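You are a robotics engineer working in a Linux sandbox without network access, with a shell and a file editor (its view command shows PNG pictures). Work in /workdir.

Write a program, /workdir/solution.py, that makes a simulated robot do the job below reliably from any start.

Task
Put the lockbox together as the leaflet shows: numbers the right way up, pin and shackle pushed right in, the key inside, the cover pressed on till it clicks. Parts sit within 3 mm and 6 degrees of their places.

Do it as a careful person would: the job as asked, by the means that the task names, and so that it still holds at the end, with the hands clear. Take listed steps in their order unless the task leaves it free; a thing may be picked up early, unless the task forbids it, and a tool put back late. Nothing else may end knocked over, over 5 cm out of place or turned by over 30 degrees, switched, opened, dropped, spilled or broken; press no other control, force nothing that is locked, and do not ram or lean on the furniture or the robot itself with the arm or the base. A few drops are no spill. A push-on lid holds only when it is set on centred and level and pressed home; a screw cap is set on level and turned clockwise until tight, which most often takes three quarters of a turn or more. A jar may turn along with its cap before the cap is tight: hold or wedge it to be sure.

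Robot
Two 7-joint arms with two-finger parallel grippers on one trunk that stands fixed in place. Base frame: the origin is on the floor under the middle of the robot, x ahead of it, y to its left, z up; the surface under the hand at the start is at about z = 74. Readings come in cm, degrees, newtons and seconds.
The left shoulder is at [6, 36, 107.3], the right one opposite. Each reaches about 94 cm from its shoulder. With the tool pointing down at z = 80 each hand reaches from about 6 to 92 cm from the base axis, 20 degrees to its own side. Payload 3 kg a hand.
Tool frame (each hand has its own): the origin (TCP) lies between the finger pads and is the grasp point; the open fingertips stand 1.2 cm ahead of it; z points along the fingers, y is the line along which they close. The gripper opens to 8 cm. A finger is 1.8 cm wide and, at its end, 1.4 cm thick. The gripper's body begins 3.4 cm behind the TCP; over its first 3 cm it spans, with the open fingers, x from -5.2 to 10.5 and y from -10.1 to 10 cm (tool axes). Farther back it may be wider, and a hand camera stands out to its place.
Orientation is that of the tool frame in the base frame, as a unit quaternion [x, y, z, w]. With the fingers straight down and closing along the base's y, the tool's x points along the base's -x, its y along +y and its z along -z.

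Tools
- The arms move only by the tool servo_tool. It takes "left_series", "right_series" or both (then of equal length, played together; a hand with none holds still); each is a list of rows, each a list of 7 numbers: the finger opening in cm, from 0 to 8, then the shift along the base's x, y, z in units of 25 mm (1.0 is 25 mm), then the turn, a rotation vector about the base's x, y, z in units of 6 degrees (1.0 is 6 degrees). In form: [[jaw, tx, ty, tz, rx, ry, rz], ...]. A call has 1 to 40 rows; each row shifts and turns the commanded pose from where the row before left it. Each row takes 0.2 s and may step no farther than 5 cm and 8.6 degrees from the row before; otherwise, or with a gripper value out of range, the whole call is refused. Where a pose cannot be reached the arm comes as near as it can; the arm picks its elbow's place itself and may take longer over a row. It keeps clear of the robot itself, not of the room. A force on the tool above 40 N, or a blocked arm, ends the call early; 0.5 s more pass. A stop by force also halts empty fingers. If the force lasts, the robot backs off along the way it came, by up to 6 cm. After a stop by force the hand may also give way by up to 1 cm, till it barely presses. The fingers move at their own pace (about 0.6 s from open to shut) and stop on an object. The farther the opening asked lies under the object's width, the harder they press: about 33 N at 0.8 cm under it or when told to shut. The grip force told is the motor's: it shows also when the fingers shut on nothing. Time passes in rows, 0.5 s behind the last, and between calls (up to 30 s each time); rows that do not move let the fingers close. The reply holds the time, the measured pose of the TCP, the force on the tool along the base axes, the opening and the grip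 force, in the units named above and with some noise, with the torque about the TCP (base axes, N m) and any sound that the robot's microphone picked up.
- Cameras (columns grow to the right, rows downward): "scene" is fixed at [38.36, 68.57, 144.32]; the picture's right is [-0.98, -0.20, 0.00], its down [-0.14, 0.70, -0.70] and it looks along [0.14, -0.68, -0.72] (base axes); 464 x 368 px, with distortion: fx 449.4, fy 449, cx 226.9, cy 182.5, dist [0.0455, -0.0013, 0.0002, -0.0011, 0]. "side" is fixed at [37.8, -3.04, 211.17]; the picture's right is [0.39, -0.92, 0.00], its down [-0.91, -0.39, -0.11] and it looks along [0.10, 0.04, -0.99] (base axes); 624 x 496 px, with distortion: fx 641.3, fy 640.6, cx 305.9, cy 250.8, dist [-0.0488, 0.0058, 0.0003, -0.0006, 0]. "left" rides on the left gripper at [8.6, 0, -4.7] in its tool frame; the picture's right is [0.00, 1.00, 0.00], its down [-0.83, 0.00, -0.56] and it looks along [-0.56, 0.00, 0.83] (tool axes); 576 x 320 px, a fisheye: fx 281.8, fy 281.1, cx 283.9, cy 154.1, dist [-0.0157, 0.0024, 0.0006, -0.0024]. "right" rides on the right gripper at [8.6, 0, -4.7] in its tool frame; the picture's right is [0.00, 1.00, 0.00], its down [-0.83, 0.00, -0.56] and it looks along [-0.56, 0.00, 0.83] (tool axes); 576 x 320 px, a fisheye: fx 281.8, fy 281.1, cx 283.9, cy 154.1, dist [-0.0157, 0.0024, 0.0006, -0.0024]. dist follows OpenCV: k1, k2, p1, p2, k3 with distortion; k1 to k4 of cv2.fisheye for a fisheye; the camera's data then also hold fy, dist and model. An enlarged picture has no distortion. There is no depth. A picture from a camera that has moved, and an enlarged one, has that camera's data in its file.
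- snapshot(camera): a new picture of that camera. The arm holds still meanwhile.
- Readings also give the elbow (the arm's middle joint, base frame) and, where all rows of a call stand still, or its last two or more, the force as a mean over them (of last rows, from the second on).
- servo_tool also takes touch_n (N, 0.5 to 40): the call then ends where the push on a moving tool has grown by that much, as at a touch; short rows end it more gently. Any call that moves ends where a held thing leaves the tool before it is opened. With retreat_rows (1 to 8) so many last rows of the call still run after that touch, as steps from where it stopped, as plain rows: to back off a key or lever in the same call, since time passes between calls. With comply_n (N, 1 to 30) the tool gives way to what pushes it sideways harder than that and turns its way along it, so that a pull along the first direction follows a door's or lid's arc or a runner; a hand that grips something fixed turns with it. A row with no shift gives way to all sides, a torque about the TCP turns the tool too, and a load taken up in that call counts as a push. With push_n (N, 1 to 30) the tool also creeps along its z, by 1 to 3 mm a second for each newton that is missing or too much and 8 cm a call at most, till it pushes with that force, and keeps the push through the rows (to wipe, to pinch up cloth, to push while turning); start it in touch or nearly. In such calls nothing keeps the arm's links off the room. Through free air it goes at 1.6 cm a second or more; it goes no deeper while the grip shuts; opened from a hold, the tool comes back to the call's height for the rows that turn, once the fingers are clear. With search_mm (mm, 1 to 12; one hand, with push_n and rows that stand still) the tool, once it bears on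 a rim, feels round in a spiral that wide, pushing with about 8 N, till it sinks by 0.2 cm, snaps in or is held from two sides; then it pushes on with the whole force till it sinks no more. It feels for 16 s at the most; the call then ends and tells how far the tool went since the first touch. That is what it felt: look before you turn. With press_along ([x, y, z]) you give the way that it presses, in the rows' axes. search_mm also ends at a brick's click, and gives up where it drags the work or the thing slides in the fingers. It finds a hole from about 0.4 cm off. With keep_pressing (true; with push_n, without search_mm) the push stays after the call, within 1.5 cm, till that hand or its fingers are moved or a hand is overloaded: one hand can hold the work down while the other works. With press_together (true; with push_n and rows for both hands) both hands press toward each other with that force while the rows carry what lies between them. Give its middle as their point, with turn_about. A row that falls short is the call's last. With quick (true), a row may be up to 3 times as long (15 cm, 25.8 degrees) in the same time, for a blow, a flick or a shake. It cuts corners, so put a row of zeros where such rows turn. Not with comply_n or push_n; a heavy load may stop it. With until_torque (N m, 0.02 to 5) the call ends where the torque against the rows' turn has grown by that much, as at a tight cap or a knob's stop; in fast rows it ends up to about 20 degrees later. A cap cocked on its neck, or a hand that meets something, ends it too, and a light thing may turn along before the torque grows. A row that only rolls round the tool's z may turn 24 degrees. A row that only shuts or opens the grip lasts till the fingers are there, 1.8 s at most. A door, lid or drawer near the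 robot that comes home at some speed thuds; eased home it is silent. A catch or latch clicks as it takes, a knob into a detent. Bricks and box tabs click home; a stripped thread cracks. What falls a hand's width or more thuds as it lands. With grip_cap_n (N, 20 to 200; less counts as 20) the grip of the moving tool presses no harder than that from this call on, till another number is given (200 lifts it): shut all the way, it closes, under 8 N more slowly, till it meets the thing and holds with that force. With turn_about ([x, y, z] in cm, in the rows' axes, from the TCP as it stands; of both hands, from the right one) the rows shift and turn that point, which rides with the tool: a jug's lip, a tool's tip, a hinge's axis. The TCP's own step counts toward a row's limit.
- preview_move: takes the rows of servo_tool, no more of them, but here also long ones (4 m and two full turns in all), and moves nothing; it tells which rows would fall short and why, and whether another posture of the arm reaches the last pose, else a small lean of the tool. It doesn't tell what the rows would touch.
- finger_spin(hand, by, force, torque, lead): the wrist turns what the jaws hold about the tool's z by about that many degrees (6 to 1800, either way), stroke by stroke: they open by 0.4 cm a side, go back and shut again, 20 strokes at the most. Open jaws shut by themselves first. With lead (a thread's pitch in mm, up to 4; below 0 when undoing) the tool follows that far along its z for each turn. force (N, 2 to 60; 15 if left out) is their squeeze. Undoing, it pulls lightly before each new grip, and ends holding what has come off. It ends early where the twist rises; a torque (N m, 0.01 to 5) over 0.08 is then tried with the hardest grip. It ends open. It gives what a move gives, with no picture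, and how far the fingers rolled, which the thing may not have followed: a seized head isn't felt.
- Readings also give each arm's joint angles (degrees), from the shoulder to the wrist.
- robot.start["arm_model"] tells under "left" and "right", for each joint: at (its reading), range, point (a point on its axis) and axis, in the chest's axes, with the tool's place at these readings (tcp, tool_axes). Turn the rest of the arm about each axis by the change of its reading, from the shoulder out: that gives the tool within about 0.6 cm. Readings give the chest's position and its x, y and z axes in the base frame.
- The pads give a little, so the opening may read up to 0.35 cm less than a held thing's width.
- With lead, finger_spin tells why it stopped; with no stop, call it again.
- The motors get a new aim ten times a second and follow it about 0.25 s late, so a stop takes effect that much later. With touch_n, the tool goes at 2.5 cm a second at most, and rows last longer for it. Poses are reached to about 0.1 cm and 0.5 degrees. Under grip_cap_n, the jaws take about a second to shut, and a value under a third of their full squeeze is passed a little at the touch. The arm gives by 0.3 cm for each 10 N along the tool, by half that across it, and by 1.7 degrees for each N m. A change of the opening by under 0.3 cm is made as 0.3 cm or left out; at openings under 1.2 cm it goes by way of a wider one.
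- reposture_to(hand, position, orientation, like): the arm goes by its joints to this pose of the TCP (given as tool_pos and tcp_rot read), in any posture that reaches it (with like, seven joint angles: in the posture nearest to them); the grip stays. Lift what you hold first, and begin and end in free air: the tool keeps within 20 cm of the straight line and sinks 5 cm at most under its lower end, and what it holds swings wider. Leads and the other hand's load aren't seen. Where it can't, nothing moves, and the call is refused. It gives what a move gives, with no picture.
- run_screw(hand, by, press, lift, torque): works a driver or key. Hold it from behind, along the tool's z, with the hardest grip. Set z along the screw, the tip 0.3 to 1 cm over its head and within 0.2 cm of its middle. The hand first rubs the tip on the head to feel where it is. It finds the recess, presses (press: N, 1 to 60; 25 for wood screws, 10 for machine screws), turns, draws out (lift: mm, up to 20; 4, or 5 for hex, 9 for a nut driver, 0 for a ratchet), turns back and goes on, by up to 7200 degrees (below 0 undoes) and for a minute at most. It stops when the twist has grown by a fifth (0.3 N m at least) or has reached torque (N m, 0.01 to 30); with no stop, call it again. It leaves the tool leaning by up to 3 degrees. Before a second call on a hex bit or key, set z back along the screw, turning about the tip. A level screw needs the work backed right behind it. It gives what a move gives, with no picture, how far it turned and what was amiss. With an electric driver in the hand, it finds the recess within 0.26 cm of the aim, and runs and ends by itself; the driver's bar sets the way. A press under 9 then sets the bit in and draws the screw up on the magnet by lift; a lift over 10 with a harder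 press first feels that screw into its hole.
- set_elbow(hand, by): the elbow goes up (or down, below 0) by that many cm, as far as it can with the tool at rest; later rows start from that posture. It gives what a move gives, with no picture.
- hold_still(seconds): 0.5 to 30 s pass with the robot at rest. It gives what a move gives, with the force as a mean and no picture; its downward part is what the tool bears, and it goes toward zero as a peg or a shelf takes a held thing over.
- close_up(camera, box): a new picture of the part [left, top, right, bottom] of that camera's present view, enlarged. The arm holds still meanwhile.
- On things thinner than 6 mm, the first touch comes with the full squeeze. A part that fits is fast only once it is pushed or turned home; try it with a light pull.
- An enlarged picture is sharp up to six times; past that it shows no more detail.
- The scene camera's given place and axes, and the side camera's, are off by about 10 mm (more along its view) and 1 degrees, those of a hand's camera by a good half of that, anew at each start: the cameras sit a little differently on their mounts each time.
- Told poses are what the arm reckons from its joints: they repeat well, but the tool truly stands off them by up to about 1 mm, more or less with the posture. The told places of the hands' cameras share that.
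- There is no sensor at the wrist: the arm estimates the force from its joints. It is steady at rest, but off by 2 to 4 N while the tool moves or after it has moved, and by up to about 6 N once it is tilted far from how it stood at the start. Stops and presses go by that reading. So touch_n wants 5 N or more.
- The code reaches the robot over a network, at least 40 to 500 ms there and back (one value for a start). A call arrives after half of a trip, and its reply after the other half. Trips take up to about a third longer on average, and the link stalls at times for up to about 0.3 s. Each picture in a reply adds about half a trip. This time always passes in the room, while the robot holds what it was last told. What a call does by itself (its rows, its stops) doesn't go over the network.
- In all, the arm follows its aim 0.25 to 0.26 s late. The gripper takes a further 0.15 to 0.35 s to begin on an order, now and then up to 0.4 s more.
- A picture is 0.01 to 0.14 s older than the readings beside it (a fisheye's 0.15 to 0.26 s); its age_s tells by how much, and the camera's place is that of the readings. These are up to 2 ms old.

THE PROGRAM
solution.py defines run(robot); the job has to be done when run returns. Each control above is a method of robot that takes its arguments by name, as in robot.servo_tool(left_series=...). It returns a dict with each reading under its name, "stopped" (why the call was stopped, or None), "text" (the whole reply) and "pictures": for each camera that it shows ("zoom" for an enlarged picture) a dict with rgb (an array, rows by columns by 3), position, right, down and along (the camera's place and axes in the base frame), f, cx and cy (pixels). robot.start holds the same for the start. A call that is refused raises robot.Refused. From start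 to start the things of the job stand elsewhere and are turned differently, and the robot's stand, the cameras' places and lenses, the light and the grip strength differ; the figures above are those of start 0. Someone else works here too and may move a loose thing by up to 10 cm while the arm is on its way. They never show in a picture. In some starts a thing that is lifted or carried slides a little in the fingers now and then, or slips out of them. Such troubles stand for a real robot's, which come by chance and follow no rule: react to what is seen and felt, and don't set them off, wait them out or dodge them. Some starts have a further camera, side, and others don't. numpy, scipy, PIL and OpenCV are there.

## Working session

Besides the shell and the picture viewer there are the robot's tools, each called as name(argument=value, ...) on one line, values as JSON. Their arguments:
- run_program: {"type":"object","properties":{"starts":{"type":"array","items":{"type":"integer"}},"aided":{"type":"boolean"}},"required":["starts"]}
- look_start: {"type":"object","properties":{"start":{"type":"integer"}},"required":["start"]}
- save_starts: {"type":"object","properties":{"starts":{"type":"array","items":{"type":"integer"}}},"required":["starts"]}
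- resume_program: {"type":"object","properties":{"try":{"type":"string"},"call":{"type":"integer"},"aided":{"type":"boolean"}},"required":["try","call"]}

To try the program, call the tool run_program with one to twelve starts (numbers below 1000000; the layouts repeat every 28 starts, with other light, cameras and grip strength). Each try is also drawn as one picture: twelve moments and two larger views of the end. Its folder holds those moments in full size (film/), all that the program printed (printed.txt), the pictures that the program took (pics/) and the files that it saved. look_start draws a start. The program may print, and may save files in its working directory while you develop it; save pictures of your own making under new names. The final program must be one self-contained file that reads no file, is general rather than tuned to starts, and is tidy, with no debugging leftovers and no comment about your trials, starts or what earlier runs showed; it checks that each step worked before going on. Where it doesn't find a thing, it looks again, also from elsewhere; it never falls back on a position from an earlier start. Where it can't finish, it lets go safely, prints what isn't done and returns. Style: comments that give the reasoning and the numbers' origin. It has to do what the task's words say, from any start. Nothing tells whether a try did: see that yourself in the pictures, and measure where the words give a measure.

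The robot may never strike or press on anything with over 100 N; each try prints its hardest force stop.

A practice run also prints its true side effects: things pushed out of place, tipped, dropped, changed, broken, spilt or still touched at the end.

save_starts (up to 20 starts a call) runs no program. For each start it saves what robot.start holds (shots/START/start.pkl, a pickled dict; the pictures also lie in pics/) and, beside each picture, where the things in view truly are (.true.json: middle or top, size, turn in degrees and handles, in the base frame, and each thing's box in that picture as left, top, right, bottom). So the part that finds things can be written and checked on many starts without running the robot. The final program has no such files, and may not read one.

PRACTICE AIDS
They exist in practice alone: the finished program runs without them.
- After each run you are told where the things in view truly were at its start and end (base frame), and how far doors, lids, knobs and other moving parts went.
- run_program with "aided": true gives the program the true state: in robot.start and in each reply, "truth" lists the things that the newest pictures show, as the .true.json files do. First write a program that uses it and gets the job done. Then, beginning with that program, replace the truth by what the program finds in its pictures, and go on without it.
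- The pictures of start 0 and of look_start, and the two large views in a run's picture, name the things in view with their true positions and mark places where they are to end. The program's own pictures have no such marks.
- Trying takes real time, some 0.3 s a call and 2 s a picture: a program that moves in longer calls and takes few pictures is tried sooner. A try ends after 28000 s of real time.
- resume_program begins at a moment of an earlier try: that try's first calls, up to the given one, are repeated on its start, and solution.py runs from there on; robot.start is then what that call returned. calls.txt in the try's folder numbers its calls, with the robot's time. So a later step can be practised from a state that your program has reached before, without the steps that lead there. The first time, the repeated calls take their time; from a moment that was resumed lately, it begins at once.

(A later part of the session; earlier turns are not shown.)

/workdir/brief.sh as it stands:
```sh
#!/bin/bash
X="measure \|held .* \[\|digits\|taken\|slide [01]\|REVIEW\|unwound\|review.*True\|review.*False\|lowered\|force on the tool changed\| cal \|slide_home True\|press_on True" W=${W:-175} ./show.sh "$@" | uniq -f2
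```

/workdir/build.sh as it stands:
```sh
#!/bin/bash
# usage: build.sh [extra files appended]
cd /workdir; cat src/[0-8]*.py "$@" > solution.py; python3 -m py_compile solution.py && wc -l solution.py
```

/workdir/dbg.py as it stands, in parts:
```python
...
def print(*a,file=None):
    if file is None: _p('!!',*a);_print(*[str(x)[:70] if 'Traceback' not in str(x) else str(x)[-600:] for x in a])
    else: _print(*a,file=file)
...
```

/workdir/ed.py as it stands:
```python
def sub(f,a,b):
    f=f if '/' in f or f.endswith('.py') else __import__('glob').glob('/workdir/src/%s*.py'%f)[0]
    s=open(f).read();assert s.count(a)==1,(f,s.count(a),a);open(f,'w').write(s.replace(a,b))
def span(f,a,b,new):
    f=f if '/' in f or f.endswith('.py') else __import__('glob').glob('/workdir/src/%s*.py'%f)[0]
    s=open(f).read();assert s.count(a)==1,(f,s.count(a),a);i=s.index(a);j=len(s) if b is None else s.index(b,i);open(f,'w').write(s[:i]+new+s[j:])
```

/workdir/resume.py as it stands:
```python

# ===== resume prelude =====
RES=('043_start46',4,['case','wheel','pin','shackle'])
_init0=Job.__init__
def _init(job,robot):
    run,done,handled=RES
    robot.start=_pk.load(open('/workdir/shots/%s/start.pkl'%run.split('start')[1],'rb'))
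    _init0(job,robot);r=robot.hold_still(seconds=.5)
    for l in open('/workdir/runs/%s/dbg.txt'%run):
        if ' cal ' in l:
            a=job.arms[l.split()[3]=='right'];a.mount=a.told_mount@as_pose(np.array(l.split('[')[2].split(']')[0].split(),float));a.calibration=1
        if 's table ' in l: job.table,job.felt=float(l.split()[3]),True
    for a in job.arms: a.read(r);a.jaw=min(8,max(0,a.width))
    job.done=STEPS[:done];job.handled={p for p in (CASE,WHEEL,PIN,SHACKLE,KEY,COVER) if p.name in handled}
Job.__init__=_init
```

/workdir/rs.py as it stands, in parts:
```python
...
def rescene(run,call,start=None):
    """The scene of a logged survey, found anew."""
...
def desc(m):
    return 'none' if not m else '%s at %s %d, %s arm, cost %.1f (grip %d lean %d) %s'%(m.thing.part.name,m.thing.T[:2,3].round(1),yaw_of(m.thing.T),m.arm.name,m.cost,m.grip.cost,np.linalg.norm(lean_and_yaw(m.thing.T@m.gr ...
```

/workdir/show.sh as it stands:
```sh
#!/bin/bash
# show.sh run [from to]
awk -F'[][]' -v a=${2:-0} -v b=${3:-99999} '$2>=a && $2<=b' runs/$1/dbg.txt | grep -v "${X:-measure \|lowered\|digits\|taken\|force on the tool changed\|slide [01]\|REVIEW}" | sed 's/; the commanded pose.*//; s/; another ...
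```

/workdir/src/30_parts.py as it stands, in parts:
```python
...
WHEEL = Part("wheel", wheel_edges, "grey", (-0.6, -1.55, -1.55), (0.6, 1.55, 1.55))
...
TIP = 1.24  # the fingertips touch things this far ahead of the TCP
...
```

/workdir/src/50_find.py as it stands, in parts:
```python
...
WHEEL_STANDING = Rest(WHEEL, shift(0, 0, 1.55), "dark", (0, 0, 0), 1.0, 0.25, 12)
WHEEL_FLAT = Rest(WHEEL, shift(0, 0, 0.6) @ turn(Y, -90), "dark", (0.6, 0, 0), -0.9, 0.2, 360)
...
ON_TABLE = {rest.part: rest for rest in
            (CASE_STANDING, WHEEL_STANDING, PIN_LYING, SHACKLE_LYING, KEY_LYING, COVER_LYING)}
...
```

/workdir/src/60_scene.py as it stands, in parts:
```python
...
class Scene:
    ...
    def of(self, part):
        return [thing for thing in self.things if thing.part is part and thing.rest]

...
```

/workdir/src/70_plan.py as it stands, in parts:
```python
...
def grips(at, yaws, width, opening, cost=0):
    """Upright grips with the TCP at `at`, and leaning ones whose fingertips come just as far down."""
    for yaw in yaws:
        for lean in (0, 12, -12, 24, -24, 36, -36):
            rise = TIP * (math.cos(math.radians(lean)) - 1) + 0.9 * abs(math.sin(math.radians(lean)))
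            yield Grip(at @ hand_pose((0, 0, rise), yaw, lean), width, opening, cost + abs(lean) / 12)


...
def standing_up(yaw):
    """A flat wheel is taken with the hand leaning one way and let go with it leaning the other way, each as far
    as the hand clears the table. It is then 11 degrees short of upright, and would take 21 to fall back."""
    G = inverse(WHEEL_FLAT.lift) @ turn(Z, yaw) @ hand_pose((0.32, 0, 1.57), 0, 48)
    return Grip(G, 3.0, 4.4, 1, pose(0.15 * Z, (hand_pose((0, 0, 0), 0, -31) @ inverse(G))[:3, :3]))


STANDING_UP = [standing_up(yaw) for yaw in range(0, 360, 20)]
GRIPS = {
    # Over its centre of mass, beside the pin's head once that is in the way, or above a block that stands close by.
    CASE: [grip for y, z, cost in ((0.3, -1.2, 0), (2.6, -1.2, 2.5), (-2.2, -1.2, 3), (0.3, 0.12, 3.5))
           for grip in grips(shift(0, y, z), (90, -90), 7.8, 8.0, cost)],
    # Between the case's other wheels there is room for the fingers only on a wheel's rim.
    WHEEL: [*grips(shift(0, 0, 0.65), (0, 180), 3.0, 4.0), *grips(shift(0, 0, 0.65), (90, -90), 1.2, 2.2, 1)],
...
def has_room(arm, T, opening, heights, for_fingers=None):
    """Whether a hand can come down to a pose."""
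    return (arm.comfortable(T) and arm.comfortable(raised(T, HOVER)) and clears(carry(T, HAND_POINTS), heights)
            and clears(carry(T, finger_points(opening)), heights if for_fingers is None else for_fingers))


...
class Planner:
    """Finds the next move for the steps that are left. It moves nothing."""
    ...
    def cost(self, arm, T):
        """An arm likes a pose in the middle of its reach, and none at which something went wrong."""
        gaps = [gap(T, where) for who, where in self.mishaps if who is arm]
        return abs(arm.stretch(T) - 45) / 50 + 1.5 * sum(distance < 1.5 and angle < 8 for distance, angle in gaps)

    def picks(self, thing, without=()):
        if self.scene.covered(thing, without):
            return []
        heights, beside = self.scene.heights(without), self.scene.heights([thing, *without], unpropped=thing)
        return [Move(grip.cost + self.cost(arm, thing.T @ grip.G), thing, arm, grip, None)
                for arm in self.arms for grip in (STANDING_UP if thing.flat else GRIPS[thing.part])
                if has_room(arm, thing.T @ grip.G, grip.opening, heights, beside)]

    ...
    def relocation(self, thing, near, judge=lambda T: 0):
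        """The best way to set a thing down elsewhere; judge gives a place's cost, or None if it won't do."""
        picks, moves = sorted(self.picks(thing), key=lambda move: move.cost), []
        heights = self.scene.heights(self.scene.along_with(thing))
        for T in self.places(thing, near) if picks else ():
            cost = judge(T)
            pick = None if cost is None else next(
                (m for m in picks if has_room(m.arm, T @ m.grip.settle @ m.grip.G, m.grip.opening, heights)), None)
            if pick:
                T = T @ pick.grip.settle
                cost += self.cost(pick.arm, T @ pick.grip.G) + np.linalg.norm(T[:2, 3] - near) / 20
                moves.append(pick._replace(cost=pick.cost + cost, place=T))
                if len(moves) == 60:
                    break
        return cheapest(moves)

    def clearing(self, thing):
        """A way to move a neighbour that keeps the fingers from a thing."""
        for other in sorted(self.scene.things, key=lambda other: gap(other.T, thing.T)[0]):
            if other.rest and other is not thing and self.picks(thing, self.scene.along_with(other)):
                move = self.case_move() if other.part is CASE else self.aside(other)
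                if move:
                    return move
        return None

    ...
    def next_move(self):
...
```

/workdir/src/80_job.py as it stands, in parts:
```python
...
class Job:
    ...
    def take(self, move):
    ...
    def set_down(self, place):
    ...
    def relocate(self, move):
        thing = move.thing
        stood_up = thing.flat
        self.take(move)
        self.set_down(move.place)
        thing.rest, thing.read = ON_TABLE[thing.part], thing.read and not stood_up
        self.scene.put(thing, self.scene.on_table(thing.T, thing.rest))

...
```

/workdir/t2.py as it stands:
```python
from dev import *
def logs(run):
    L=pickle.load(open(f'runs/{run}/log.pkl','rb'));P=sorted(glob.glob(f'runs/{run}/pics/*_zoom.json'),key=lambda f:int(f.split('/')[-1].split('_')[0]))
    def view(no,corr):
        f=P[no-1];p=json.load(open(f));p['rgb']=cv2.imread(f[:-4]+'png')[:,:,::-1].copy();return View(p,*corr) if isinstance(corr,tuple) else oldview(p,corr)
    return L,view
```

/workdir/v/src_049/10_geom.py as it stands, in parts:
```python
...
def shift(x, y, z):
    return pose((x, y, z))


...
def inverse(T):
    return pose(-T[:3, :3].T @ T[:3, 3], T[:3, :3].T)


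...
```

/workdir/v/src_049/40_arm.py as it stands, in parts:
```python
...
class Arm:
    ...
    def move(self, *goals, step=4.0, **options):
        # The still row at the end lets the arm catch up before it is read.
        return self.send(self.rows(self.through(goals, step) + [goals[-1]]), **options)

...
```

```bash
cd /workdir && cat src/50_find.py
```

```text
# ---------------------------------------------------------------------------
# Finding and measuring the parts
# ---------------------------------------------------------------------------

# How far a pixel differs from the table in a channel, in logarithms. Each limit lies about midway
# between the material and its nearest rival: shadow, the table, wood, and wood again.
TINTS = {"dark": ("slate", -0.42), "wood": ("steel", 0.22), "brass": ("brass", -0.48), "red": ("red", -0.5)}


@dataclass(frozen=True, eq=False)
class Rest:
    """A way for a part to lie, and how to look for it."""
    part: Part
    lift: np.ndarray  # its pose over the spot of the table under its origin; None if that may be any
    tint: str
    anchor: tuple  # this point of the part lies...
    near: float  # ...within so many cm of the tint (if negative: so far inside it)
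    step: float  # between the places that are tried
    turn: float  # between the yaws that are tried; no edge is then missed by much over half a step
    propped: bool = False  # on a piece of wood
    guise: Part = None  # what is seen of the part from afar, if not its outline


CASE_STANDING = Rest(CASE, shift(0, 0, 3.82), "dark", (0, 0, 0), -2.0, 0.5, 5)
COVER_LYING = Rest(COVER, shift(0, 0, 1.5), "dark", (0, 0, 0.35), -1.4, 0.6, 6, guise=DARK_COVER)
COVER_ON_BLOCK = replace(COVER_LYING, lift=shift(0, 0, 2.0), propped=True)
WHEEL_STANDING = Rest(WHEEL, shift(0, 0, 1.55), "dark", (0, 0, 0), 1.0, 0.25, 12)
WHEEL_FLAT = Rest(WHEEL, shift(0, 0, 0.6) @ turn(Y, -90), "dark", (0.6, 0, 0), -0.9, 0.2, 360)
PIN_LYING = Rest(PIN, shift(0, 0, 0.43) @ turn(Y, -3.3), "brass", (3.8, 0, 0), 0.3, 0.25, 3)
PIN_IN_GROOVE = replace(PIN_LYING, lift=shift(0, 0, 1.5), propped=True)
SHACKLE_LYING = Rest(SHACKLE, shift(0, 0, 0.39), "gleam", (LEG, -1, 0), 0.1, 0.25, 4, guise=GLEAM)
SHACKLE_DULL = Rest(SHACKLE, SHACKLE_LYING.lift, "shade", (LEG, -1, 0), 0.3, 0.35, 5, guise=SHADE)
SHACKLE_ON_BLOCK = Rest(SHACKLE, shift(0, 0, 2.2), "wood", (0, -1, -0.4), -1.0, 0.3, 5, propped=True,
                        guise=replace(STEEL, edges=leg_edges))
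SHACKLE_ON_EDGE = Rest(SHACKLE, shift(0, 0, 1.5), "wood", (0, 3.75, 0), -0.1, 0.3, 8, propped=True,
                       guise=replace(STEEL, edges=bow_edges))
KEY_LYING = Rest(KEY, shift(0, 0, 0.5), "red", (-1.56, 0, 0.4), -0.5, 0.2, 8)

# In the order of search: what is found first is not mistaken for something else later.
RESTS = {COVER: [COVER_ON_BLOCK], KEY: [KEY_LYING], PIN: [PIN_LYING, PIN_IN_GROOVE],
         SHACKLE: [SHACKLE_LYING, SHACKLE_DULL, SHACKLE_ON_BLOCK, SHACKLE_ON_EDGE],
         WHEEL: [WHEEL_STANDING, WHEEL_FLAT]}
ON_TABLE = {rest.part: rest for rest in
            (CASE_STANDING, WHEEL_STANDING, PIN_LYING, SHACKLE_LYING, KEY_LYING, COVER_LYING)}
ON_CASE = {part: replace(rest, lift=None) for part, rest in ON_TABLE.items()}
ON_WOOD = {part: replace(rest, propped=True) for part, rest in ON_CASE.items()}

FLAT = (1, 1, 0.03, 0.05, 0.05, 8)  # spreads for a part that may only slide and turn on a level face
LOOSE = (1, 1, 0.15, 1.5, 1.5, 8)  # and for one whose height and slope come from other pictures


def level_grid(xs, ys, z):
    return np.stack(np.broadcast_arrays(np.asarray(xs, float)[:, None], np.asarray(ys, float)[None], z), -1)


def silhouette(view, T, low, high, margin=0.0):
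    """The pixels that a posed box covers."""
    mask = np.zeros(view.rgb.shape[:2], np.uint8)
    pixels = np.clip(view.project(corners(T, low, high, margin)), -5000, 5000)
    return cv2.fillConvexPoly(mask, cv2.convexHull(pixels.astype(np.int32)), 1) > 0


def mounted(model, T):
    """A model as it is seen from a frame in which it has the pose T."""
    return lambda eye: placed(T, model(carry(inverse(T), eye)))


def sweep(part, view, T, yaws, offsets, blur, screens, pivot=(0, 0, 0)):
    """Poses and merits of the part, turned from T about an upright axis through its pivot, and slid."""
    poses, merit = [], []
    for yaw in yaws:
        turned = pose(carry(T, pivot)) @ turn(Z, yaw) @ pose(-carry(T, pivot)) @ T
        moves = np.tile(np.eye(4), (len(offsets), 1, 1))
        moves[:, :3, 3] = offsets @ turned[:3, :3]
        poses.append(turned @ moves)
        merit.append(merits(part.edges, turned, [view], moves, part.channel, blur, screens))
    return np.concatenate(poses), np.concatenate(merit)


def refine(part, T, view, spread, screens=(), frame=None, reach=0.25):
    """Fits a part that is known to about reach. The spreads hold in the given frame, by default its own."""
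    frame = T if frame is None else frame
    model = mounted(part.edges, inverse(frame) @ T)
    found = fit(model, frame, [view], spread, part.channel, reach, screens)
    found = fit(model, found.T, [view], spread, part.channel, 0.08, screens, prior=frame)
    return Fit(found.T @ inverse(frame) @ T, found.score)


def contrast(part, T, view, screens):
    """How strong the part's edges are in the picture, up to 1."""
    return merits(part.edges, T, [view], np.eye(4)[None], part.channel, 0.08, screens)[0]


def measure(part, T, view, radius, angle, screens=(), spread=FLAT):
    """A part that has slid up to radius cm and turned up to angle degrees from T."""
    # The case is large enough for its size in the picture to tell its height better than the table does.
    spread, fits = (1, 1, 0.2, *FLAT[3:]) if part is CASE else spread, []
    # The shackle's gleam is plainer than its outline, but in low sunlight it lies off the rod's middle.
    passes = [(SHINING, 0.15, 0.12), (SHACKLE, 0.1, 0.04)] if part is SHACKLE else [(part, 0.15, 0.12)]
    for guise, step, blur in passes:
        steps = np.arange(-radius, radius + 0.01, step)
        yaw_step = math.degrees(1.67 * step / np.linalg.norm(part.high[:2]))
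        yaws = np.linspace(-angle, angle, 2 * math.ceil(angle / yaw_step) + 1)
        poses, merit = sweep(guise, view, T, yaws, level_grid(steps, steps, 0.0).reshape(-1, 3), blur, screens)
        best = poses[merit.argmax()]
        fits.append(refine(part, best, view, spread, screens, pose(best[:3, 3]), 0.1 if part is SHACKLE else 0.25))
    return best_fit(fits)


def case_reversed(T, view, screens):
    """The case's best score the other way round. The wrong way round it still fits half of its edges."""
    return max(measure(CASE, T @ shift(0, y, 0) @ turn(Z, 180), view, 0.75, 3, screens).score
               for y in (-2.6, -1.3, 0, 1.3, 2.6))


def spot(part, T, views, moves, blur, screens):
    """The best of the poses T @ move. The shackle's gleam is thin, and bears less blur than an outline."""
    guises, blur = ((GLEAM, SHADE, STEEL), 0.6 * blur) if part is SHACKLE else ((part,), blur)
    merit = sum(merits(guise.edges, T, views, moves, guise.channel, blur, screens) for guise in guises)
    return Fit(T @ moves[merit.argmax()], merit.max())


def measure_tilted(part, T, views, screens=()):
    """A part that may lean on something, by up to about 30 degrees, and is known to within 1 cm."""
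    step = min(10.0, math.degrees(0.4 / np.linalg.norm(part.high[:2])))  # its ends then move by about the blur
    roll, yaw, across = part not in (PIN, WHEEL), 28 if part is WHEEL else 2 * step, 0.6 if part is COVER else 0.9
    coarse = grid((across, 0.3), (across, 0.3), (0.9, 0.3), (28 * roll, step), (26, 1.4 * step), (yaw, step))
    fine = grid((0.3, 0.15), (0.45, 0.15), (0.3, 0.15), (step * roll, step / 2), (step, step / 2), (step, step / 2))
    for moves, blur in ((coarse, 0.3), (fine, 0.12)):
        T = spot(part, T, views, moves, blur, screens).T
    spread = (1, 1, 1, 9 if roll else 0.01, 9, 9)
    if part is SHACKLE:
        T = fit(SHINING.edges, T, views, spread, part.channel, 0.25, screens).T
    return fit(part.edges, T, views, spread, part.channel, 0.25, screens)


def measure_cover(T, views, screens):
    """The wrong way round, 0.8 of its edges still fit, and 0.55 fit the open case: the letters have to show too."""
    T, score = measure_tilted(COVER, T, views, screens)
    return Fit(T, score * (0.5 + 0.5 * max(contrast(LETTERS, T, view, screens) for view in views)))


def measure_fallen(part, T, views, screens):
    """A part that seemed to lie on the table at T, but may be on a block, and 2.5 cm off for that.
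    Of the shackle only the bow may have been seen, which doesn't tell where its legs point."""
    pivot, rough = pose(carry(T, (0, 1.5 * (part is SHACKLE), 0))), []
    moves = grid((2.4, 0.3), (2.4, 0.3), (0.3, 0.3), 0, 0, (12, 6))
    for height, yaw in itertools.product((0.3, 1.2, 2.1), range(0, 360, 30) if part is SHACKLE else (0,)):
        own = turn(Z, yaw) @ inverse(pivot) @ T
        rough.append(spot(part, raised(pivot @ own, height), views, inverse(own) @ moves @ own, 0.35, screens))
    rough.sort(key=lambda found: -found.score)
    return best_fit(measure_tilted(part, start, views, screens) for start in (T, *(found.T for found in rough[:4])))


def measure_held(part, T, view, screens):
    """Between the pads a part can slide along the tool's x and z and turn about its y; the shackle's
    legs can also slide each by itself, while a wheel hardly turns. Of two like fits the smaller slide is believed."""
    held, roll = inverse(view.tool) @ T, part is SHACKLE

    def doubt(moves):
        return 0.1 * np.linalg.norm((moves - np.eye(4)) * (2, 2, 2, 1), axis=(-2, -1))

    moves = grid((0.8, 0.08), 0, (1, 0.1), (6 * roll, 2), (3 if part is WHEEL else 12, 1), 0)
    merit = merits(mounted(part.edges, held), view.tool, [view], moves, part.channel, 0.07, screens) - doubt(moves)
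    fits = [refine(part, frame @ held, view, (0.2, 0.1, 0.2, 0.5 + 2 * roll, 2, 1.5), screens, frame)
            for frame in (view.tool, view.tool @ moves[merit.argmax()])]
    return max(fits, key=lambda found: found.score - doubt(inverse(view.tool) @ found.T @ inverse(held)))


def measure_slide(T, view, way, distances, screens):
    """The case when it has gone one of these distances along a way, scored by the strength of its edges in view.
    That may be only the top of one wall, and in sunlight this is brighter than the shade beside it."""
    edges = functools.partial(case_edges, against=either_way)
    moves = np.array([pose(distance * way @ T[:3, :3]) for distance in distances])
    T, merit = search(edges, T, [view], moves, CASE.channel, 0.08, screens)
    return Fit(T, merit / max(view.holds(trace(edges, T, view, screens).pixels).mean(), 0.03))


class Overview:
    """A view from well above the table, with its pixels sorted by material."""

    def __init__(self, view, table):
        self.view, self.table = view, table
        self.hand = [(view.tool, *box) for box in finger_boxes(8.0)]
        self.usable = ~np.any([silhouette(view, *finger, 0.35) for finger in self.hand], 0)
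        self.untaken = self.usable.copy()  # the pixels that no thing has been found in yet
        # Most of the work area is bare table, so the median there is the table's colour.
        pixels = view.project(level_grid(range(36, 80), range(-40, 40), table))
        u, v = pixels[view.holds(pixels)].astype(int).T
        self.tints = {}
        for tint, (channel, limit) in TINTS.items():
            image = view.channel(channel)
            self.tints[tint] = (image - np.median(image[v, u])) / limit > 1
        self.tints["dark"] &= ~self.tints["wood"]
        # Lines that are brighter, or darker, than both their sides.
        for tint, kind, cm, limit in (("gleam", cv2.MORPH_TOPHAT, 0.8, 0.15), ("shade", cv2.MORPH_BLACKHAT, 1.8, 0.1)):
            width = 2 * round(cm / 2 * view.f / (view.eye[2] - table)) + 1
            lines = cv2.morphologyEx(view.channel("grey"), kind, np.ones((width, width))) > limit
            if tint == "shade":
                lines &= ~self.tints["wood"] & ~self.tints["dark"]
            labels, _ = ndimage.label(lines)
            self.tints[tint] = lines & (np.bincount(labels.ravel())[labels] > 0.4 * width ** 2)

    def at(self, mask, points):
        """A mask's values at points in the room; False outside the usable picture."""
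        pixels = self.view.project(points)
        inside = self.view.holds(pixels)
        u, v = np.moveaxis(np.where(inside[..., None], np.rint(pixels), 0).astype(int), -1, 0)
        return inside & (mask & self.usable)[v, u]

    def spots(self, rest):
        """Groups of places where a rest's anchor may be."""
        level = self.table + carry(rest.lift, rest.anchor)[2]
        near = rest.near * self.view.f / (self.view.eye[2] - level)
        tint = self.tints[rest.tint] & self.untaken
        mask = (ndimage.distance_transform_edt(~tint) <= abs(near)) & tint.any()
        if near < 0:
            # Windows, letters and the shackle's legs leave holes in a tint, and it may go on behind the fingers.
            tint = cv2.morphologyEx(np.uint8(tint), cv2.MORPH_CLOSE, np.ones((2 * int(-0.6 * near) + 1,) * 2))
            mask &= ndimage.distance_transform_edt(ndimage.binary_fill_holes(tint) | ~self.usable) > -near
        labels, count = ndimage.label(mask)
        for label in range(1, count + 1):
            places = self.view.on_level(np.argwhere(labels == label)[:, ::-1], level)
            places = places[unit(self.view.eye - places)[:, 2] > 0.7]  # seen within 45 degrees of the vertical
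            places = np.unique(np.rint(places[:, :2] / rest.step), axis=0) * rest.step
            if len(places):
                yield np.c_[places, np.full(len(places), level)]

    def candidates(self, rest):
        """Fits of a part, scored by how strong and how complete its edges are."""
        part = rest.guise or rest.part
        for places in self.spots(rest):
            middle = places.mean(0)
            poses, merit = sweep(part, self.view, pose(middle - carry(rest.lift, rest.anchor)) @ rest.lift,
                                 np.arange(0, 180 if rest is WHEEL_STANDING else 360, rest.turn), places - middle,
                                 0.7 * rest.step, self.hand, rest.anchor)
            # Wheels may stand close together, in one group, and the case's compartments look alike.
            for _ in range(3 if part in (WHEEL, CASE) else 1):
                if merit.max() > 0.2:
                    T = poses[merit.argmax()]
                    # Blurred, the case looks much the same either way round.
                    for yaw in (0, 180) if part is CASE else (0,):
                        found = refine(part, T @ turn(Z, yaw), self.view, FLAT, self.hand, pose(T[:3, 3]))
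                        yield Fit(found.T, contrast(part, found.T, self.view, self.hand) * (0.5 + 0.5 * found.score))
                    merit[np.linalg.norm(poses[:, :3, 3] - T[:3, 3], axis=1) < 1.5] = -1


def find_leaflet(view, table):
    """It faces the robot from the far side of the work area."""
    T = shift(82, 0, table) @ turn(Z, -90)
    rough = search(LEAFLET.edges, T, [view], grid((32, 1), (22, 1), 0, 0, 0, (24, 4)), blur=0.8)
    return search(LEAFLET.edges, rough.T, [view], grid((1.2, 0.3), (1.2, 0.3), 0, 0, 0, (4, 1)), blur=0.3)


def find_near_edge(view, table):
    """The table's edge on the robot's side, as a pose whose x points onto the table."""
    T = shift(28, view.eye[1], table)
    moves = grid((16, 0.25), 0, 0, 0, 0, (10, 1))
    merit = merits(lambda eye: line((0, -22, 0), (0, 22, 0), -X, 0.5), T, [view], moves, blur=0.3)
    # The robot's own base has straight edges too, but they lie nearer.
    clear = merit > 0.5 * merit.max()
    farthest = clear & (moves[:, 0, 3] > moves[clear, 0, 3].max() - 2)
    return T @ moves[np.where(farthest, merit, -1).argmax()]


# The digits 0 to 9 as one stroke each, in hundredths of a cm to the right and down from their middles.
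DIGITS = (((-11, -27), (11, -27), (11, 27), (-11, 27), (-11, -27)),
          ((-7, -20), (3, -27), (3, 28)),
          ((-11, -16), (-11, -27), (11, -27), (11, -10), (-11, 17), (-11, 27), (11, 27)),
          ((-11, -16), (-11, -27), (11, -27), (11, -2), (0, -2), (11, -2), (11, 27), (-11, 27), (-11, 15)),
          ((6, 27), (6, -27), (-12, 13), (12, 13)),
          ((11, -27), (-9, -27), (-11, -4), (11, -7), (11, 27), (-11, 27), (-11, 16)),
          ((-11, -5), (11, -5), (11, 27), (-11, 27), (-11, -27), (11, -27), (11, -19)),
          ((-11, -27), (11, -27), (-4, 27)),
          ((11, -2), (11, -27), (-11, -27), (-11, -2), (11, -2), (11, 27), (-11, 27), (-11, -2)),
          ((11, 5), (-11, 5), (-11, -27), (11, -27), (11, 27), (-11, 27), (-11, 19)))


def digit_strip():
    """The ink on a wheel's band (10 cm round), with a row for each degree."""
    canvas = np.zeros((1000, 58), np.uint8)
    strokes = [np.int32(stroke) + (29, 50 + 100 * digit) for digit, stroke in enumerate(DIGITS)]
    cv2.polylines(canvas, strokes, False, 255, 10)
    return cv2.GaussianBlur(cv2.resize(np.float32(canvas), (21, 360), interpolation=cv2.INTER_AREA), (0, 0), 1.0)


def digits_upright(view, W):
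    """Above 0 if the digits of the wheel at W stand upright toward its y; the size tells how clearly."""
    eye = carry(inverse(W), view.eye)
    angle = math.atan2(-eye[1], eye[2]) + np.radians(np.arange(-66, 67))[:, None]
    x = np.radians(np.arange(-13, 14)) * 1.595
    band = np.stack(np.broadcast_arrays(x, -1.595 * np.sin(angle), 1.595 * np.cos(angle)), -1)
    grey = np.nan_to_num(view.sample(view.channel("grey"), view.project(carry(W, band))))
    # Each row is compared with its own white, as the band darkens round the wheel.
    ink = np.float32(1 - np.exp(grey - grey.max(1, keepdims=True)))
    strip = np.tile(digit_strip(), (2, 1))
    misfits = [1 - max(cv2.matchTemplate(strip, seen[:, k:k + 21].copy(), cv2.TM_CCOEFF_NORMED).max()
                       for k in range(7)) for seen in (ink, ink[::-1, ::-1])]
    return math.log(misfits[1] / misfits[0])
```

```bash
cd /workdir && cp -r src v/src_056 && python3 - <<'E'
from ed import *
sub('70','''STANDING_UP = [standing_up(yaw) for yaw in range(0, 360, 20)]
''','''STANDING_UP = [standing_up(yaw) for yaw in range(0, 360, 20)]
# If the hand has no room to lean so far, the wheel is first carried as it lies to where it has.
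CARRYING_FLAT = [replace(grip, settle=inverse(WHEEL_STANDING.lift) @ WHEEL_FLAT.lift)
                 for grip in grips(inverse(WHEEL_FLAT.lift) @ shift(0, 0, TIP + 0.1), range(0, 360, 30), 3.0, 4.2, 3)]
''')
sub('70','''(STANDING_UP if thing.flat else GRIPS[thing.part])''','''(STANDING_UP + CARRYING_FLAT if thing.flat else GRIPS[thing.part])''')
sub('70','''            if pick:
                T = T @ pick.grip.settle
                cost += self.cost(pick.arm, T @ pick.grip.G) + np.linalg.norm(T[:2, 3] - near) / 20
''','''            if pick and (pick.grip not in CARRYING_FLAT or self.room_to_stand_up(T @ pick.grip.settle, heights)):
                T = T @ pick.grip.settle
                cost += self.cost(pick.arm, T @ pick.grip.G) + np.linalg.norm(T[:2, 3] - near) / 20
''')
sub('70','''    def clearing(self, thing):
''','''    def room_to_stand_up(self, T, heights):
        """In several grips, as the wheel won't come to lie exactly at T."""
        return sum(has_room(arm, T @ grip.G, grip.opening, heights) for arm in self.arms for grip in STANDING_UP) > 2

    def clearing(self, thing):
''')
sub('80','''        thing = move.thing
        stood_up = thing.flat
        self.take(move)
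        self.set_down(move.place)
        thing.rest, thing.read = ON_TABLE[thing.part], thing.read and not stood_up
''','''        thing = move.thing
        self.take(move)
        self.set_down(move.place)
        thing.rest, thing.read = thing.table_rest, move.grip not in STANDING_UP
''')
E
./build.sh dbg.py; cat dev.py | head -30; cat > t87.py <<'E'
from rs import *
import time
for call in (250,353,434,567,753):
    sc,arms,todo,views=rescene('056_start136',call)
    t=time.time();m=Planner(arms,sc,todo,[]).next_move();print(call,[(t_.rest is WHEEL_FLAT) for t_ in sc.of(WHEEL)],desc(m),'%.1fs'%(time.time()-t))
E
OMP_NUM_THREADS=1 python3 t87.py
```

```text
2280 solution.py
import glob,pickle,sys,cv2,numpy as np
np.set_printoptions(suppress=True,linewidth=200,precision=3)
for _f in sorted(glob.glob('/workdir/src/[0-8]*.py')): exec(compile(open(_f).read(),_f,'exec'))
from mont import mont
MOUNT = shift(8.58, 0, -4.765) @ turn(Y, -34.2) @ turn(Z, 90)
def oldview(p,corr=np.eye(4)):
    u,_,vt=np.linalg.svd(np.array([p['right'],p['down'],p['along']]).T);told=pose(p['position'],u@vt)
    v=View(p,told@inverse(MOUNT),MOUNT@corr);v.told=told;return v
from lay import truth
def draw(view,items,gain=1.0,screens=()):
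    im=np.clip(view.rgb[:,:,::-1].astype(float)*gain,0,255).astype(np.uint8).copy()
    for k,(model,T) in enumerate(items):
        for q in trace(model,T,view,screens).pixels:
            if abs(q).max()<5000: cv2.circle(im,tuple(np.round(q*16).astype(int)),10,[(0,0,255),(0,255,0),(255,255,0),(255,0,255)][k%4],-1,cv2.LINE_AA,4)
    return im
def load(run):
    log,things=pickle.load(open(f'/workdir/runs/{run}/log.pkl','rb'))
    out=[]
    for n,p,w,h in log:
        p=dict(p);p['rgb']=cv2.imdecode(p['rgb'],1);out.append((n,p,w,h))
    return out,things
from scipy.optimize import least_squares
def tru(t,z=None):
    c=np.array(t['centre'],float)
    if z is not None:c[2]=z
    return pose(c)@turn(Z,t['yaw'])
def dimfit(make,d0,groups,spread,channel='grey',reaches=(8,5,3,3),dw=None,verbose=True,screens=()):
    """make(d,k)->model for view k ; groups: list of [T,views]; refines d and T"""
    d=np.array(d0,float);dw=np.ones(len(d))*2 if dw is None else np.array(dw,float);spread=np.array(spread,float)
    T0=[g[0] for g in groups]
case(54.8 2.0 129) cover(80.1 20.2 -159) key(77.0 -3.0 -48) pin(72.1 -39.9 165) shackle(79.5 -18.1 -116) wheel(73.4 -21.6 -84) wheel(74.5 8.6 10)
250 [True, False] wheel at [ 73.4 -21.6] -84, right arm, cost -0.8 (grip 0 lean 0) -> [ 76.391 -27.634] -84 0.5s
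case(54.8 1.9 129) cover(80.2 20.2 -159) key(76.9 -3.1 -48) pin(72.1 -40.0 165) shackle(79.4 -18.2 -116) wheel(76.1 -26.2 -19) wheel(74.5 8.6 7)
353 [True, False] wheel at [ 76.1 -26.2] -19, right arm, cost 3.5 (grip 3 lean 0) -> [ 48. -12.] -49 0.5s
case(54.8 2.0 129) cover(80.1 20.2 -159) key(77.0 -3.0 -48) pin(72.3 -39.9 165) shackle(79.6 -18.1 -116) wheel(76.0 -26.2 -33) wheel(78.4 6.5 10)
434 [True, False] wheel at [78.4  6.5] 10, left arm, cost 0.6 (grip 0 lean 0)  0.1s
case(54.8 2.0 129) cover(80.1 20.2 -159) key(76.9 -3.0 -48) pin(72.2 -39.9 165) shackle(79.4 -18.1 -116) wheel(76.0 -26.2 -50)
567 [True] wheel at [ 76.  -26.2] -50, right arm, cost 3.5 (grip 3 lean 0) -> [ 48. -12.] -50 0.5s
case(42.0 5.9 -50) cover(80.2 20.2 -159) key(77.0 -3.1 -48) pin(72.1 -39.9 165) shackle(79.5 -18.1 -116) wheel(76.1 -26.2 -48)
753 [True] wheel at [ 76.1 -26.2] -48, right arm, cost 3.5 (grip 3 lean 0) -> [ 48. -10.] -48 0.5s
```

```bash
cd /workdir && sed -n '478,484p' runs/056_start136/calls.txt | cut -c1-120; sed -i "s/^RES=.*/RES=('056_start136',2,['wheel'])/" resume.py && ./build.sh dbg.py resume.py
```

```text
478 730.1 s servo_tool
479 730.2 s close_up
480 730.5 s close_up
481 730.6 s close_up
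482 731.0 s preview_move
483 739.4 s servo_tool
484 740.4 s servo_tool
2295 solution.py
```

resume_program(try="runs/056_start136", call=481, aided=true)

```text
start 136: the program ran to its end; ended at 1508 s after 558 calls; force stops 0; side effects: none; picture: runs/057_start136/film.png
truly, at the start (base frame, cm): lockbox case middle [54.8, 1.9, 75.9], turned 129.0 degrees; number wheel middle [74.5, 8.5, 75.5], turned -174.0 degrees; number wheel middle [47.7, -25.3, 75.5], turned -91.0 degrees; number wheel middle [78.9, -27.2, 75.5], turned 169.0 degrees; axle pin middle [72.2, -39.9, 74.5], turned 166.0 degrees; steel shackle middle [79.3, -18.1, 76.2], turned -116.0 degrees; door key middle [77.0, -3.0, 74.5], turned -48.0 degrees; lockbox cover middle [80.1, 20.2, 76.2], turned -160.0 degrees; wheel holder middle [66.0, -25.0, 74.8], turned -90.0 degrees; cover rest block middle [75.6, 15.2, 75.2], turned -78.0 degrees; shackle block middle [78.1, -17.5, 74.9], turned -116.0 degrees
truly, at the end (base frame, cm): lockbox case middle [55.6, 1.6, 75.9], turned 129.0 degrees; number wheel middle [55.5, 1.4, 76.8], turned 129.0 degrees; number wheel middle [56.6, 0.1, 76.9], turned 129.0 degrees; number wheel middle [54.3, 2.8, 76.8], turned 129.0 degrees; axle pin middle [54.9, 2.1, 76.9], turned 129.0 degrees; steel shackle middle [49.1, -3.7, 76.0], turned 129.0 degrees; door key middle [59.5, 4.7, 76.5], turned 130.0 degrees; lockbox cover middle [55.6, 1.6, 77.9], turned 129.0 degrees
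the left hand has lost what it held; looking again
the left hand has lost what it held; looking again
the lockbox is together
```

```bash
cd /workdir && ./brief.sh 057_start136 | cut -c1-170; echo; ./brief.sh 056_start140 | cut -c1-170;  echo; ./brief.sh 056_start120 | cut -c1-170
```

```text
[73] 816s SURVEY case(54.8 1.9 129) cover(80.0 20.1 -159) key(76.9 -3.1 -48) pin(72.2 -39.9 165) shackle(79.5 -18.1 -116) wheel(76.0 -26.2 -34)
[73] 816s PLAN wheel 3 : wheel at [ 76.  -26.2] -34, right arm, cost 3.5 (grip 3 lean 0) -> [ 48. -12.] -49
[102] 884s PLAN wheel 3 : wheel at [ 48. -12.] -50, right arm, cost 1.4 (grip 1 lean 47) -> [ 52. -10.] -65
[125] 918s PLAN wheel 3 : wheel at [ 52. -10.] -65, right arm, cost 0.2 (grip 0 lean 0) 
[130] 927s PLAN wheel 3 : wheel at [52.7 -9.8] 115, right arm, cost 0.2 (grip 0 lean 0) 
[163] 967s PLAN pin : pin at [ 72.2 -39.9] 165, right arm, cost 0.4 (grip 0 lean 0) 
[194] 1012s   slide_home False [ 6.36  0.01  0.    0.24 -0.03 -0.23] [ 0.3 -0.4  1.3]
[227] 1049s PLAN shackle : shackle at [ 79.5 -18.1] -116, right arm, cost 0.5 (grip 0 lean 0) 
[274] 1111s PLAN key : key at [76.9 -3.1] -48, right arm, cost 0.8 (grip 0 lean 0) 
[314] 1158s PLAN cover : cover at [80.  20.1] -159, left arm, cost 1.7 (grip 1 lean 13) -> [46. 10.] -39
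[336] 1193s !! the left hand has lost what it held; looking again
[412] 1285s SURVEY case(55.6 1.6 129) cover(68.9 30.2 -131)
[412] 1285s PLAN cover : cover at [68.9 30.2] -131, left arm, cost 0.3 (grip 0 lean 4) 
[436] 1332s !! the left hand has lost what it held; looking again
[496] 1398s    preview left (row 17: the arm is stretched; short by 2.1 cm and 1.0 degrees; no clear posture reaches the last pose from here; it does with the tool turned
[497] 1398s    preview left (row 24: the arm is stretched; short by 2.4 cm and 0.0 degrees; no clear posture reaches the last pose from here; it does with the tool turned
[498] 1398s    preview left (row 21: the arm is stretched; short by 2.3 cm and 0.0 degrees; no clear posture reaches the last pose from here; it does with the tool turned
[499] 1398s    preview left (row 24: the arm is stretched; short by 2.4 cm and 0.0 degrees; no clear posture reaches the last pose from here; it does with the tool turned
[500] 1398s    preview left (row 21: the arm is stretched; short by 2.1 cm and 0.0 degrees; no clear posture reaches the last pose from here; it does with the tool turned
[511] 1420s SURVEY case(55.6 1.6 129) cover(61.5 -4.7 127)
[511] 1420s PLAN cover : cover at [61.5 -4.7] 127, left arm, cost 0.5 (grip 0 lean 5) 
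[558] 1508s !! the lockbox is together
[558] 1508s real 347s pics 102

[76] 105s table 74.010 [-1.7  0.5 -0.3]
[76] 105s SURVEY case(61.0 0.2 88) cover(53.4 33.1 -177) key(45.5 4.4 173) pin(59.5 -18.4 -90) shackle(76.9 -18.9 -68) wheel(49.6 -18.1 12) wheel(44.4 -7.5 36) wheel(58.2
[76] 105s PLAN wheel 1 : case at [61.   0.2] 88, left arm, cost 0.9 (grip 0 lean 0) -> [34. -4.] -31
[106] 177s PLAN wheel 1 : wheel at [58.2 14.8] 109, left arm, cost 0.2 (grip 0 lean 0) 
[111] 184s PLAN wheel 1 : wheel at [57.9 14.9] -71, left arm, cost 0.2 (grip 0 lean 0) 
[141] 224s PLAN wheel 2 : wheel at [44.4 -7.5] 36, left arm, cost 0.2 (grip 0 lean 0) 
[146] 232s PLAN wheel 2 : wheel at [44.5 -7.4] -142, left arm, cost 0.2 (grip 0 lean 0) 
[187] 298s PLAN wheel 3 : wheel at [ 49.6 -18.1] 12, right arm, cost 0.3 (grip 0 lean 0) 
[195] 313s PLAN wheel 3 : wheel at [ 49.9 -18. ] -166, right arm, cost 0.3 (grip 0 lean 0) 
[228] 363s PLAN pin : pin at [ 59.5 -18.4] -90, right arm, cost 0.2 (grip 0 lean 3) 
[259] 402s   slide_home False [7.44 0.03 0.14 0.3  0.33 0.1 ] [ 4.1 -3.2  0.9]
[274] 420s   slide_home False [ 7.44  0.02  0.19  0.2  -0.17  0.04] [ 2.7 -3.7 -0.2]
[277] 424s !! the pin doesn't go in; looking again
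[370] 539s   FALLEN pin 0.63 3 [ 59.76 -18.56  75.36] [-1. -0.] off [0.27 0.01 0.92]
[370] 539s SURVEY case(32.3 -3.1 -30) cover(53.3 32.9 -177) key(45.5 4.3 173) pin(59.8 -18.6 -90) shackle(76.9 -18.8 -68)
[370] 539s PLAN pin : case at [32.3 -3.1] -30, left arm, cost 0.4 (grip 0 lean 0) -> [42. -4.] 74
[398] 593s PLAN pin : pin at [ 59.8 -18.6] -90, right arm, cost 0.2 (grip 0 lean 4) -> [ 48. -14.] 29
[419] 621s !! the right hand has lost what it held; looking again
[491] 699s SURVEY case(41.9 -4.0 74) cover(53.4 33.1 -177) key(45.4 4.3 173) pin(51.7 -16.9 -101) shackle(76.9 -18.9 -68)
[491] 699s PLAN pin : pin at [ 51.7 -16.9] -101, left arm, cost 0.9 (grip 0 lean 0) -> [ 48. -14.] 18
[513] 760s !! the left hand has lost what it held; looking again
[610] 882s SURVEY case(42.4 -4.0 74) cover(53.3 33.1 -178) key(45.5 4.3 175) pin(51.2 -17.1 -106) shackle(76.9 -18.9 -68)
[610] 882s PLAN pin : pin at [ 51.2 -17.1] -106, left arm, cost 0.9 (grip 0 lean 0) -> [ 48. -14.] 13
[636] 952s PLAN pin : pin at [ 48. -14.] 13, right arm, cost 0.0 (grip 0 lean 0) 
[661] 985s !! the right hand has lost what it held; looking again
[755] 1105s SURVEY case(41.9 -4.1 74) cover(53.3 33.0 -178) key(45.0 4.3 172) pin(54.9 -5.9 41) shackle(76.9 -18.9 -68)
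[755] 1105s PLAN pin : pin at [54.9 -5.9] 41, right arm, cost 0.2 (grip 0 lean 0) 
[802] 1192s PLAN shackle : shackle at [ 76.9 -18.9] -68, right arm, cost 0.6 (grip 0 lean 0) 
[832] 1237s !! the right hand has lost what it held; looking again
[908] 1324s SURVEY case(41.6 -5.1 74) cover(53.3 33.1 -177) key(45.0 4.3 174) shackle(31.3 -1.4 73)
[908] 1324s PLAN shackle : shackle at [31.3 -1.4] 73, left arm, cost 0.3 (grip 0 lean 0) 
[1034] 1506s SURVEY case(42.1 -5.1 75) cover(53.3 33.1 -178) key(45.5 4.2 175) shackle(30.7 -1.2 70)
[1034] 1506s PLAN shackle : shackle at [30.7 -1.2] 70, right arm, cost 0.4 (grip 0 lean 0) 
[1081] 1580s PLAN key : key at [45.5  4.2] 175, left arm, cost 0.1 (grip 0 lean 0) 
[1125] 1636s PLAN cover : cover at [53.3 33.1] -178, left arm, cost 0.2 (grip 0 lean 16) 
[1173] 1719s !! the lockbox is together
[1173] 1719s real 1002s pics 225

[74] 113s table 73.980 [ 1.2 -2.4  1.6]
[74] 113s SURVEY case(75.0 -3.9 161) cover(69.4 26.0 123) key(72.8 9.2 -20) pin(67.9 -37.7 156) shackle(87.5 -21.4 -86) wheel(62.7 -9.9 57) wheel(82.2 -31.8 139) wheel(65
[74] 113s PLAN wheel 1 : case at [75.  -3.9] 161, right arm, cost 1.5 (grip 0 lean 0) -> [44.  0.] -48
[84] 154s !! the case isn't where it was seen; looking again
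[133] 214s SURVEY case(80.1 -9.4 162) cover(69.4 25.9 122) key(72.7 9.3 -21) pin(68.0 -37.8 156) shackle(87.6 -21.4 -86) wheel(65.1 7.8 147) wheel(82.2 -31.9 137) wheel(6
[133] 214s PLAN wheel 1 : case at [80.1 -9.4] 162, right arm, cost 3.5 (grip 2 lean 23) -> [44.  0.] -167
[160] 287s PLAN wheel 1 : wheel at [ 62.8 -10. ] 56, right arm, cost 0.2 (grip 0 lean 0) 
[169] 307s PLAN wheel 1 : wheel at [62.8 -9.9] -122, right arm, cost 0.2 (grip 0 lean 0) 
[201] 356s PLAN wheel 2 : wheel at [65.1  7.8] 147, left arm, cost 0.3 (grip 0 lean 0) 
[210] 377s PLAN wheel 2 : wheel at [64.9  7.6] 149, left arm, cost 0.3 (grip 0 lean 0) 
[243] 423s PLAN wheel 3 : wheel at [ 82.2 -31.9] 137, right arm, cost 0.5 (grip 0 lean 0) 
[253] 443s PLAN wheel 3 : wheel at [ 82.3 -31.7] -40, right arm, cost 0.5 (grip 0 lean 0) 
[287] 494s PLAN pin : pin at [ 68.  -37.8] 156, right arm, cost 0.2 (grip 0 lean 0) 
[305] 524s !! the right hand has lost what it held; looking again
[308] 527s    preview right (row 15: joint 6, 7 at its end ; short by 1.3 cm and 6.0 degrees (other posture)
[384] 634s SURVEY case(44.0 -0.0 -168) cover(69.4 26.0 123) key(72.8 9.3 -20) pin(43.4 -16.1 -177) shackle(87.5 -21.4 -86)
[384] 634s PLAN pin : pin at [ 43.4 -16.1] -177, left arm, cost 0.3 (grip 0 lean 0) 
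[406] 697s !! the left hand has lost what it held; looking again
[485] 806s SURVEY case(43.9 0.1 -167) cover(69.4 25.9 123) key(72.7 9.3 -20) pin(41.1 -14.8 -177) shackle(87.5 -21.4 -86)
[485] 806s PLAN pin : pin at [ 41.1 -14.8] -177, left arm, cost 0.2 (grip 0 lean 0) 
[536] 901s PLAN shackle : shackle at [ 87.5 -21.4] -86, right arm, cost 3.3 (grip 2 lean 11) -> [ 56. -12.] -161
[562] 952s PLAN shackle : shackle at [ 56. -12.] -161, left arm, cost 0.5 (grip 0 lean 0) 
[613] 1019s PLAN key : key at [72.7  9.3] -20, left arm, cost 0.4 (grip 0 lean 0) 
[651] 1070s PLAN cover : cover at [69.4 25.9] 123, left arm, cost 0.3 (grip 0 lean 2) 
[700] 1159s !! the lockbox is together
[700] 1159s real 700s pics 139
```

```bash
cd /workdir && X="digits" W=200 ./show.sh 056_start140 228 280; X="digits" W=200 ./show.sh 056_start140 755 802; X="digits" W=200 ./show.sh 057_start136 163 227
```

```text
[228] 363s   review wheel 2 True 
[228] 363s REVIEW done: 3
[228] 363s PLAN pin : pin at [ 59.5 -18.4] -90, right arm, cost 0.2 (grip 0 lean 3) 
[232] 370s   measure pin 0.62 [-0.03  0.26 -0.01 -0.8 ]
[237] 374s   measure pin 0.65 [ 0.02 -0.01 -0.01  0.21]
[241] 379s   lowered [0.01 0.11 0.06] [-1.  -0.7 -0.5] rows left None
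[245] 385s   taken, width 1.19
[250] 391s   held pin 0.96 [-0.06 -0.01 -0.1  -0.01  7.54 -0.18]
[251] 391s   measure case 0.86 [-0.03 -0.    0.09 -0.16]
[254] 397s   lowered [ 0.06 -0.04  0.05] [-0.2 -0.2  1.5] rows left None
[259] 402s   slide 0.79 0.85
[259] 402s   slide_home False [7.44 0.03 0.14 0.3  0.33 0.1 ] [ 4.1 -3.2  0.9]
[265] 409s   held pin 0.96 [-0.06  0.   -0.08 -0.   -1.09  0.  ]
[266] 409s   measure case 0.83 [0.01 0.02 0.08 0.2 ]
[269] 415s   lowered [ 0.04  0.06 -0.03] [-1.7 -0.6  0.4] rows left None
[274] 420s   slide 0.78 0.85
[274] 420s   slide_home False [ 7.44  0.02  0.19  0.2  -0.17  0.04] [ 2.7 -3.7 -0.2]
[277] 424s !! the pin doesn't go in; looking again
[755] 1105s   review pin False 
[755] 1105s REVIEW done: 3
[755] 1105s SURVEY case(41.9 -4.1 74) cover(53.3 33.0 -178) key(45.0 4.3 172) pin(54.9 -5.9 41) shackle(76.9 -18.9 -68)
[755] 1105s PLAN pin : pin at [54.9 -5.9] 41, right arm, cost 0.2 (grip 0 lean 0) 
[759] 1141s   measure pin 0.97 [ 0.08 -0.09 -0.01 -0.21]
[764] 1145s   measure pin 0.95 [ 0.03  0.02  0.   -0.07]
[768] 1151s   lowered [-0.01  0.05  0.04] [-0.7  0.8  2.7] rows left None
[771] 1155s   taken, width 1.19
[775] 1160s   held pin 0.96 [ 0.05 -0.   -0.01 -0.01  1.04  0.4 ]
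[776] 1160s   measure case 0.78 [ 0.07 -0.18  0.09 -0.03]
[779] 1166s   lowered [ 0.02  0.05 -0.02] [ 0.3 -0.7  1.8] rows left None
[784] 1172s   slide 0.73 0.00
[786] 1175s   slide 0.73 0.05
[788] 1179s   slide 0.70 0.05
[790] 1182s   slide 0.65 0.30
[790] 1182s   slide_home True [ 0.01  0.1  -0.03  0.35 -0.39  0.2 ] [-0.7  5.1 -1. ]
[798] 1192s   measure case 0.77 [-0.01  0.04 -0.04  0.34]
[799] 1192s   review pin True [-0.05 -0.    0.07 -0.    1.28  0.  ]
[800] 1192s   review wheel 1 True 
[801] 1192s   review wheel 2 True 
[802] 1192s   review wheel 3 True 
[802] 1192s REVIEW done: 4
[802] 1192s PLAN shackle : shackle at [ 76.9 -18.9] -68, right arm, cost 0.6 (grip 0 lean 0) 
[163] 967s   review wheel 2 True 
[163] 967s REVIEW done: 3
[163] 967s PLAN pin : pin at [ 72.2 -39.9] 165, right arm, cost 0.4 (grip 0 lean 0) 
[168] 974s   measure pin 0.97 [-0.1  -0.04  0.    0.01]
[173] 978s   measure pin 0.97 [ 0.02 -0.01 -0.    0.03]
[177] 984s   lowered [-0.09 -0.07 -0.06] [1.8 0.2 0.5] rows left None
[179] 987s   taken, width 1.17
[185] 1000s   held pin 0.92 [ 0.07  0.01 -0.04  0.    1.2  -0.36]
[186] 1000s   measure case 1.00 [-0.1   0.05  0.05 -0.02]
[190] 1006s   lowered [-0.01 -0.05  0.03] [2.2 0.7 0.1] rows left None
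[194] 1012s   slide 0.71 0.60
[194] 1012s   slide_home False [ 6.36  0.01  0.    0.24 -0.03 -0.23] [ 0.3 -0.4  1.3]
[199] 1017s   held pin 0.96 [ 0.02 -0.   -0.04  0.   -0.12  0.37]
[200] 1017s   measure case 1.00 [-0.02  0.01 -0.    0.33]
[204] 1024s   lowered [ 0.07  0.03 -0.01] [ 0.7 -0.9  1.3] rows left None
[209] 1030s   slide 0.83 0.00
[211] 1034s   slide 0.89 -0.05
[213] 1037s   slide 0.89 -0.05
[215] 1040s   slide 0.83 0.15
[215] 1040s   slide_home True [-0.09 -0.11  0.02 -0.23 -0.11 -0.15] [-4.4  1.5 -0.1]
[223] 1049s   measure case 1.00 [-0.12 -0.09  0.03 -0.26]
[224] 1049s   review pin True [-0.05 -0.    0.07 -0.    1.28 -0.  ]
[225] 1049s   review wheel 1 True 
[226] 1049s   review wheel 2 True 
[227] 1049s   review wheel 3 True 
[227] 1049s REVIEW done: 4
[227] 1049s PLAN shackle : shackle at [ 79.5 -18.1] -116, right arm, cost 0.5 (grip 0 lean 0) 
```

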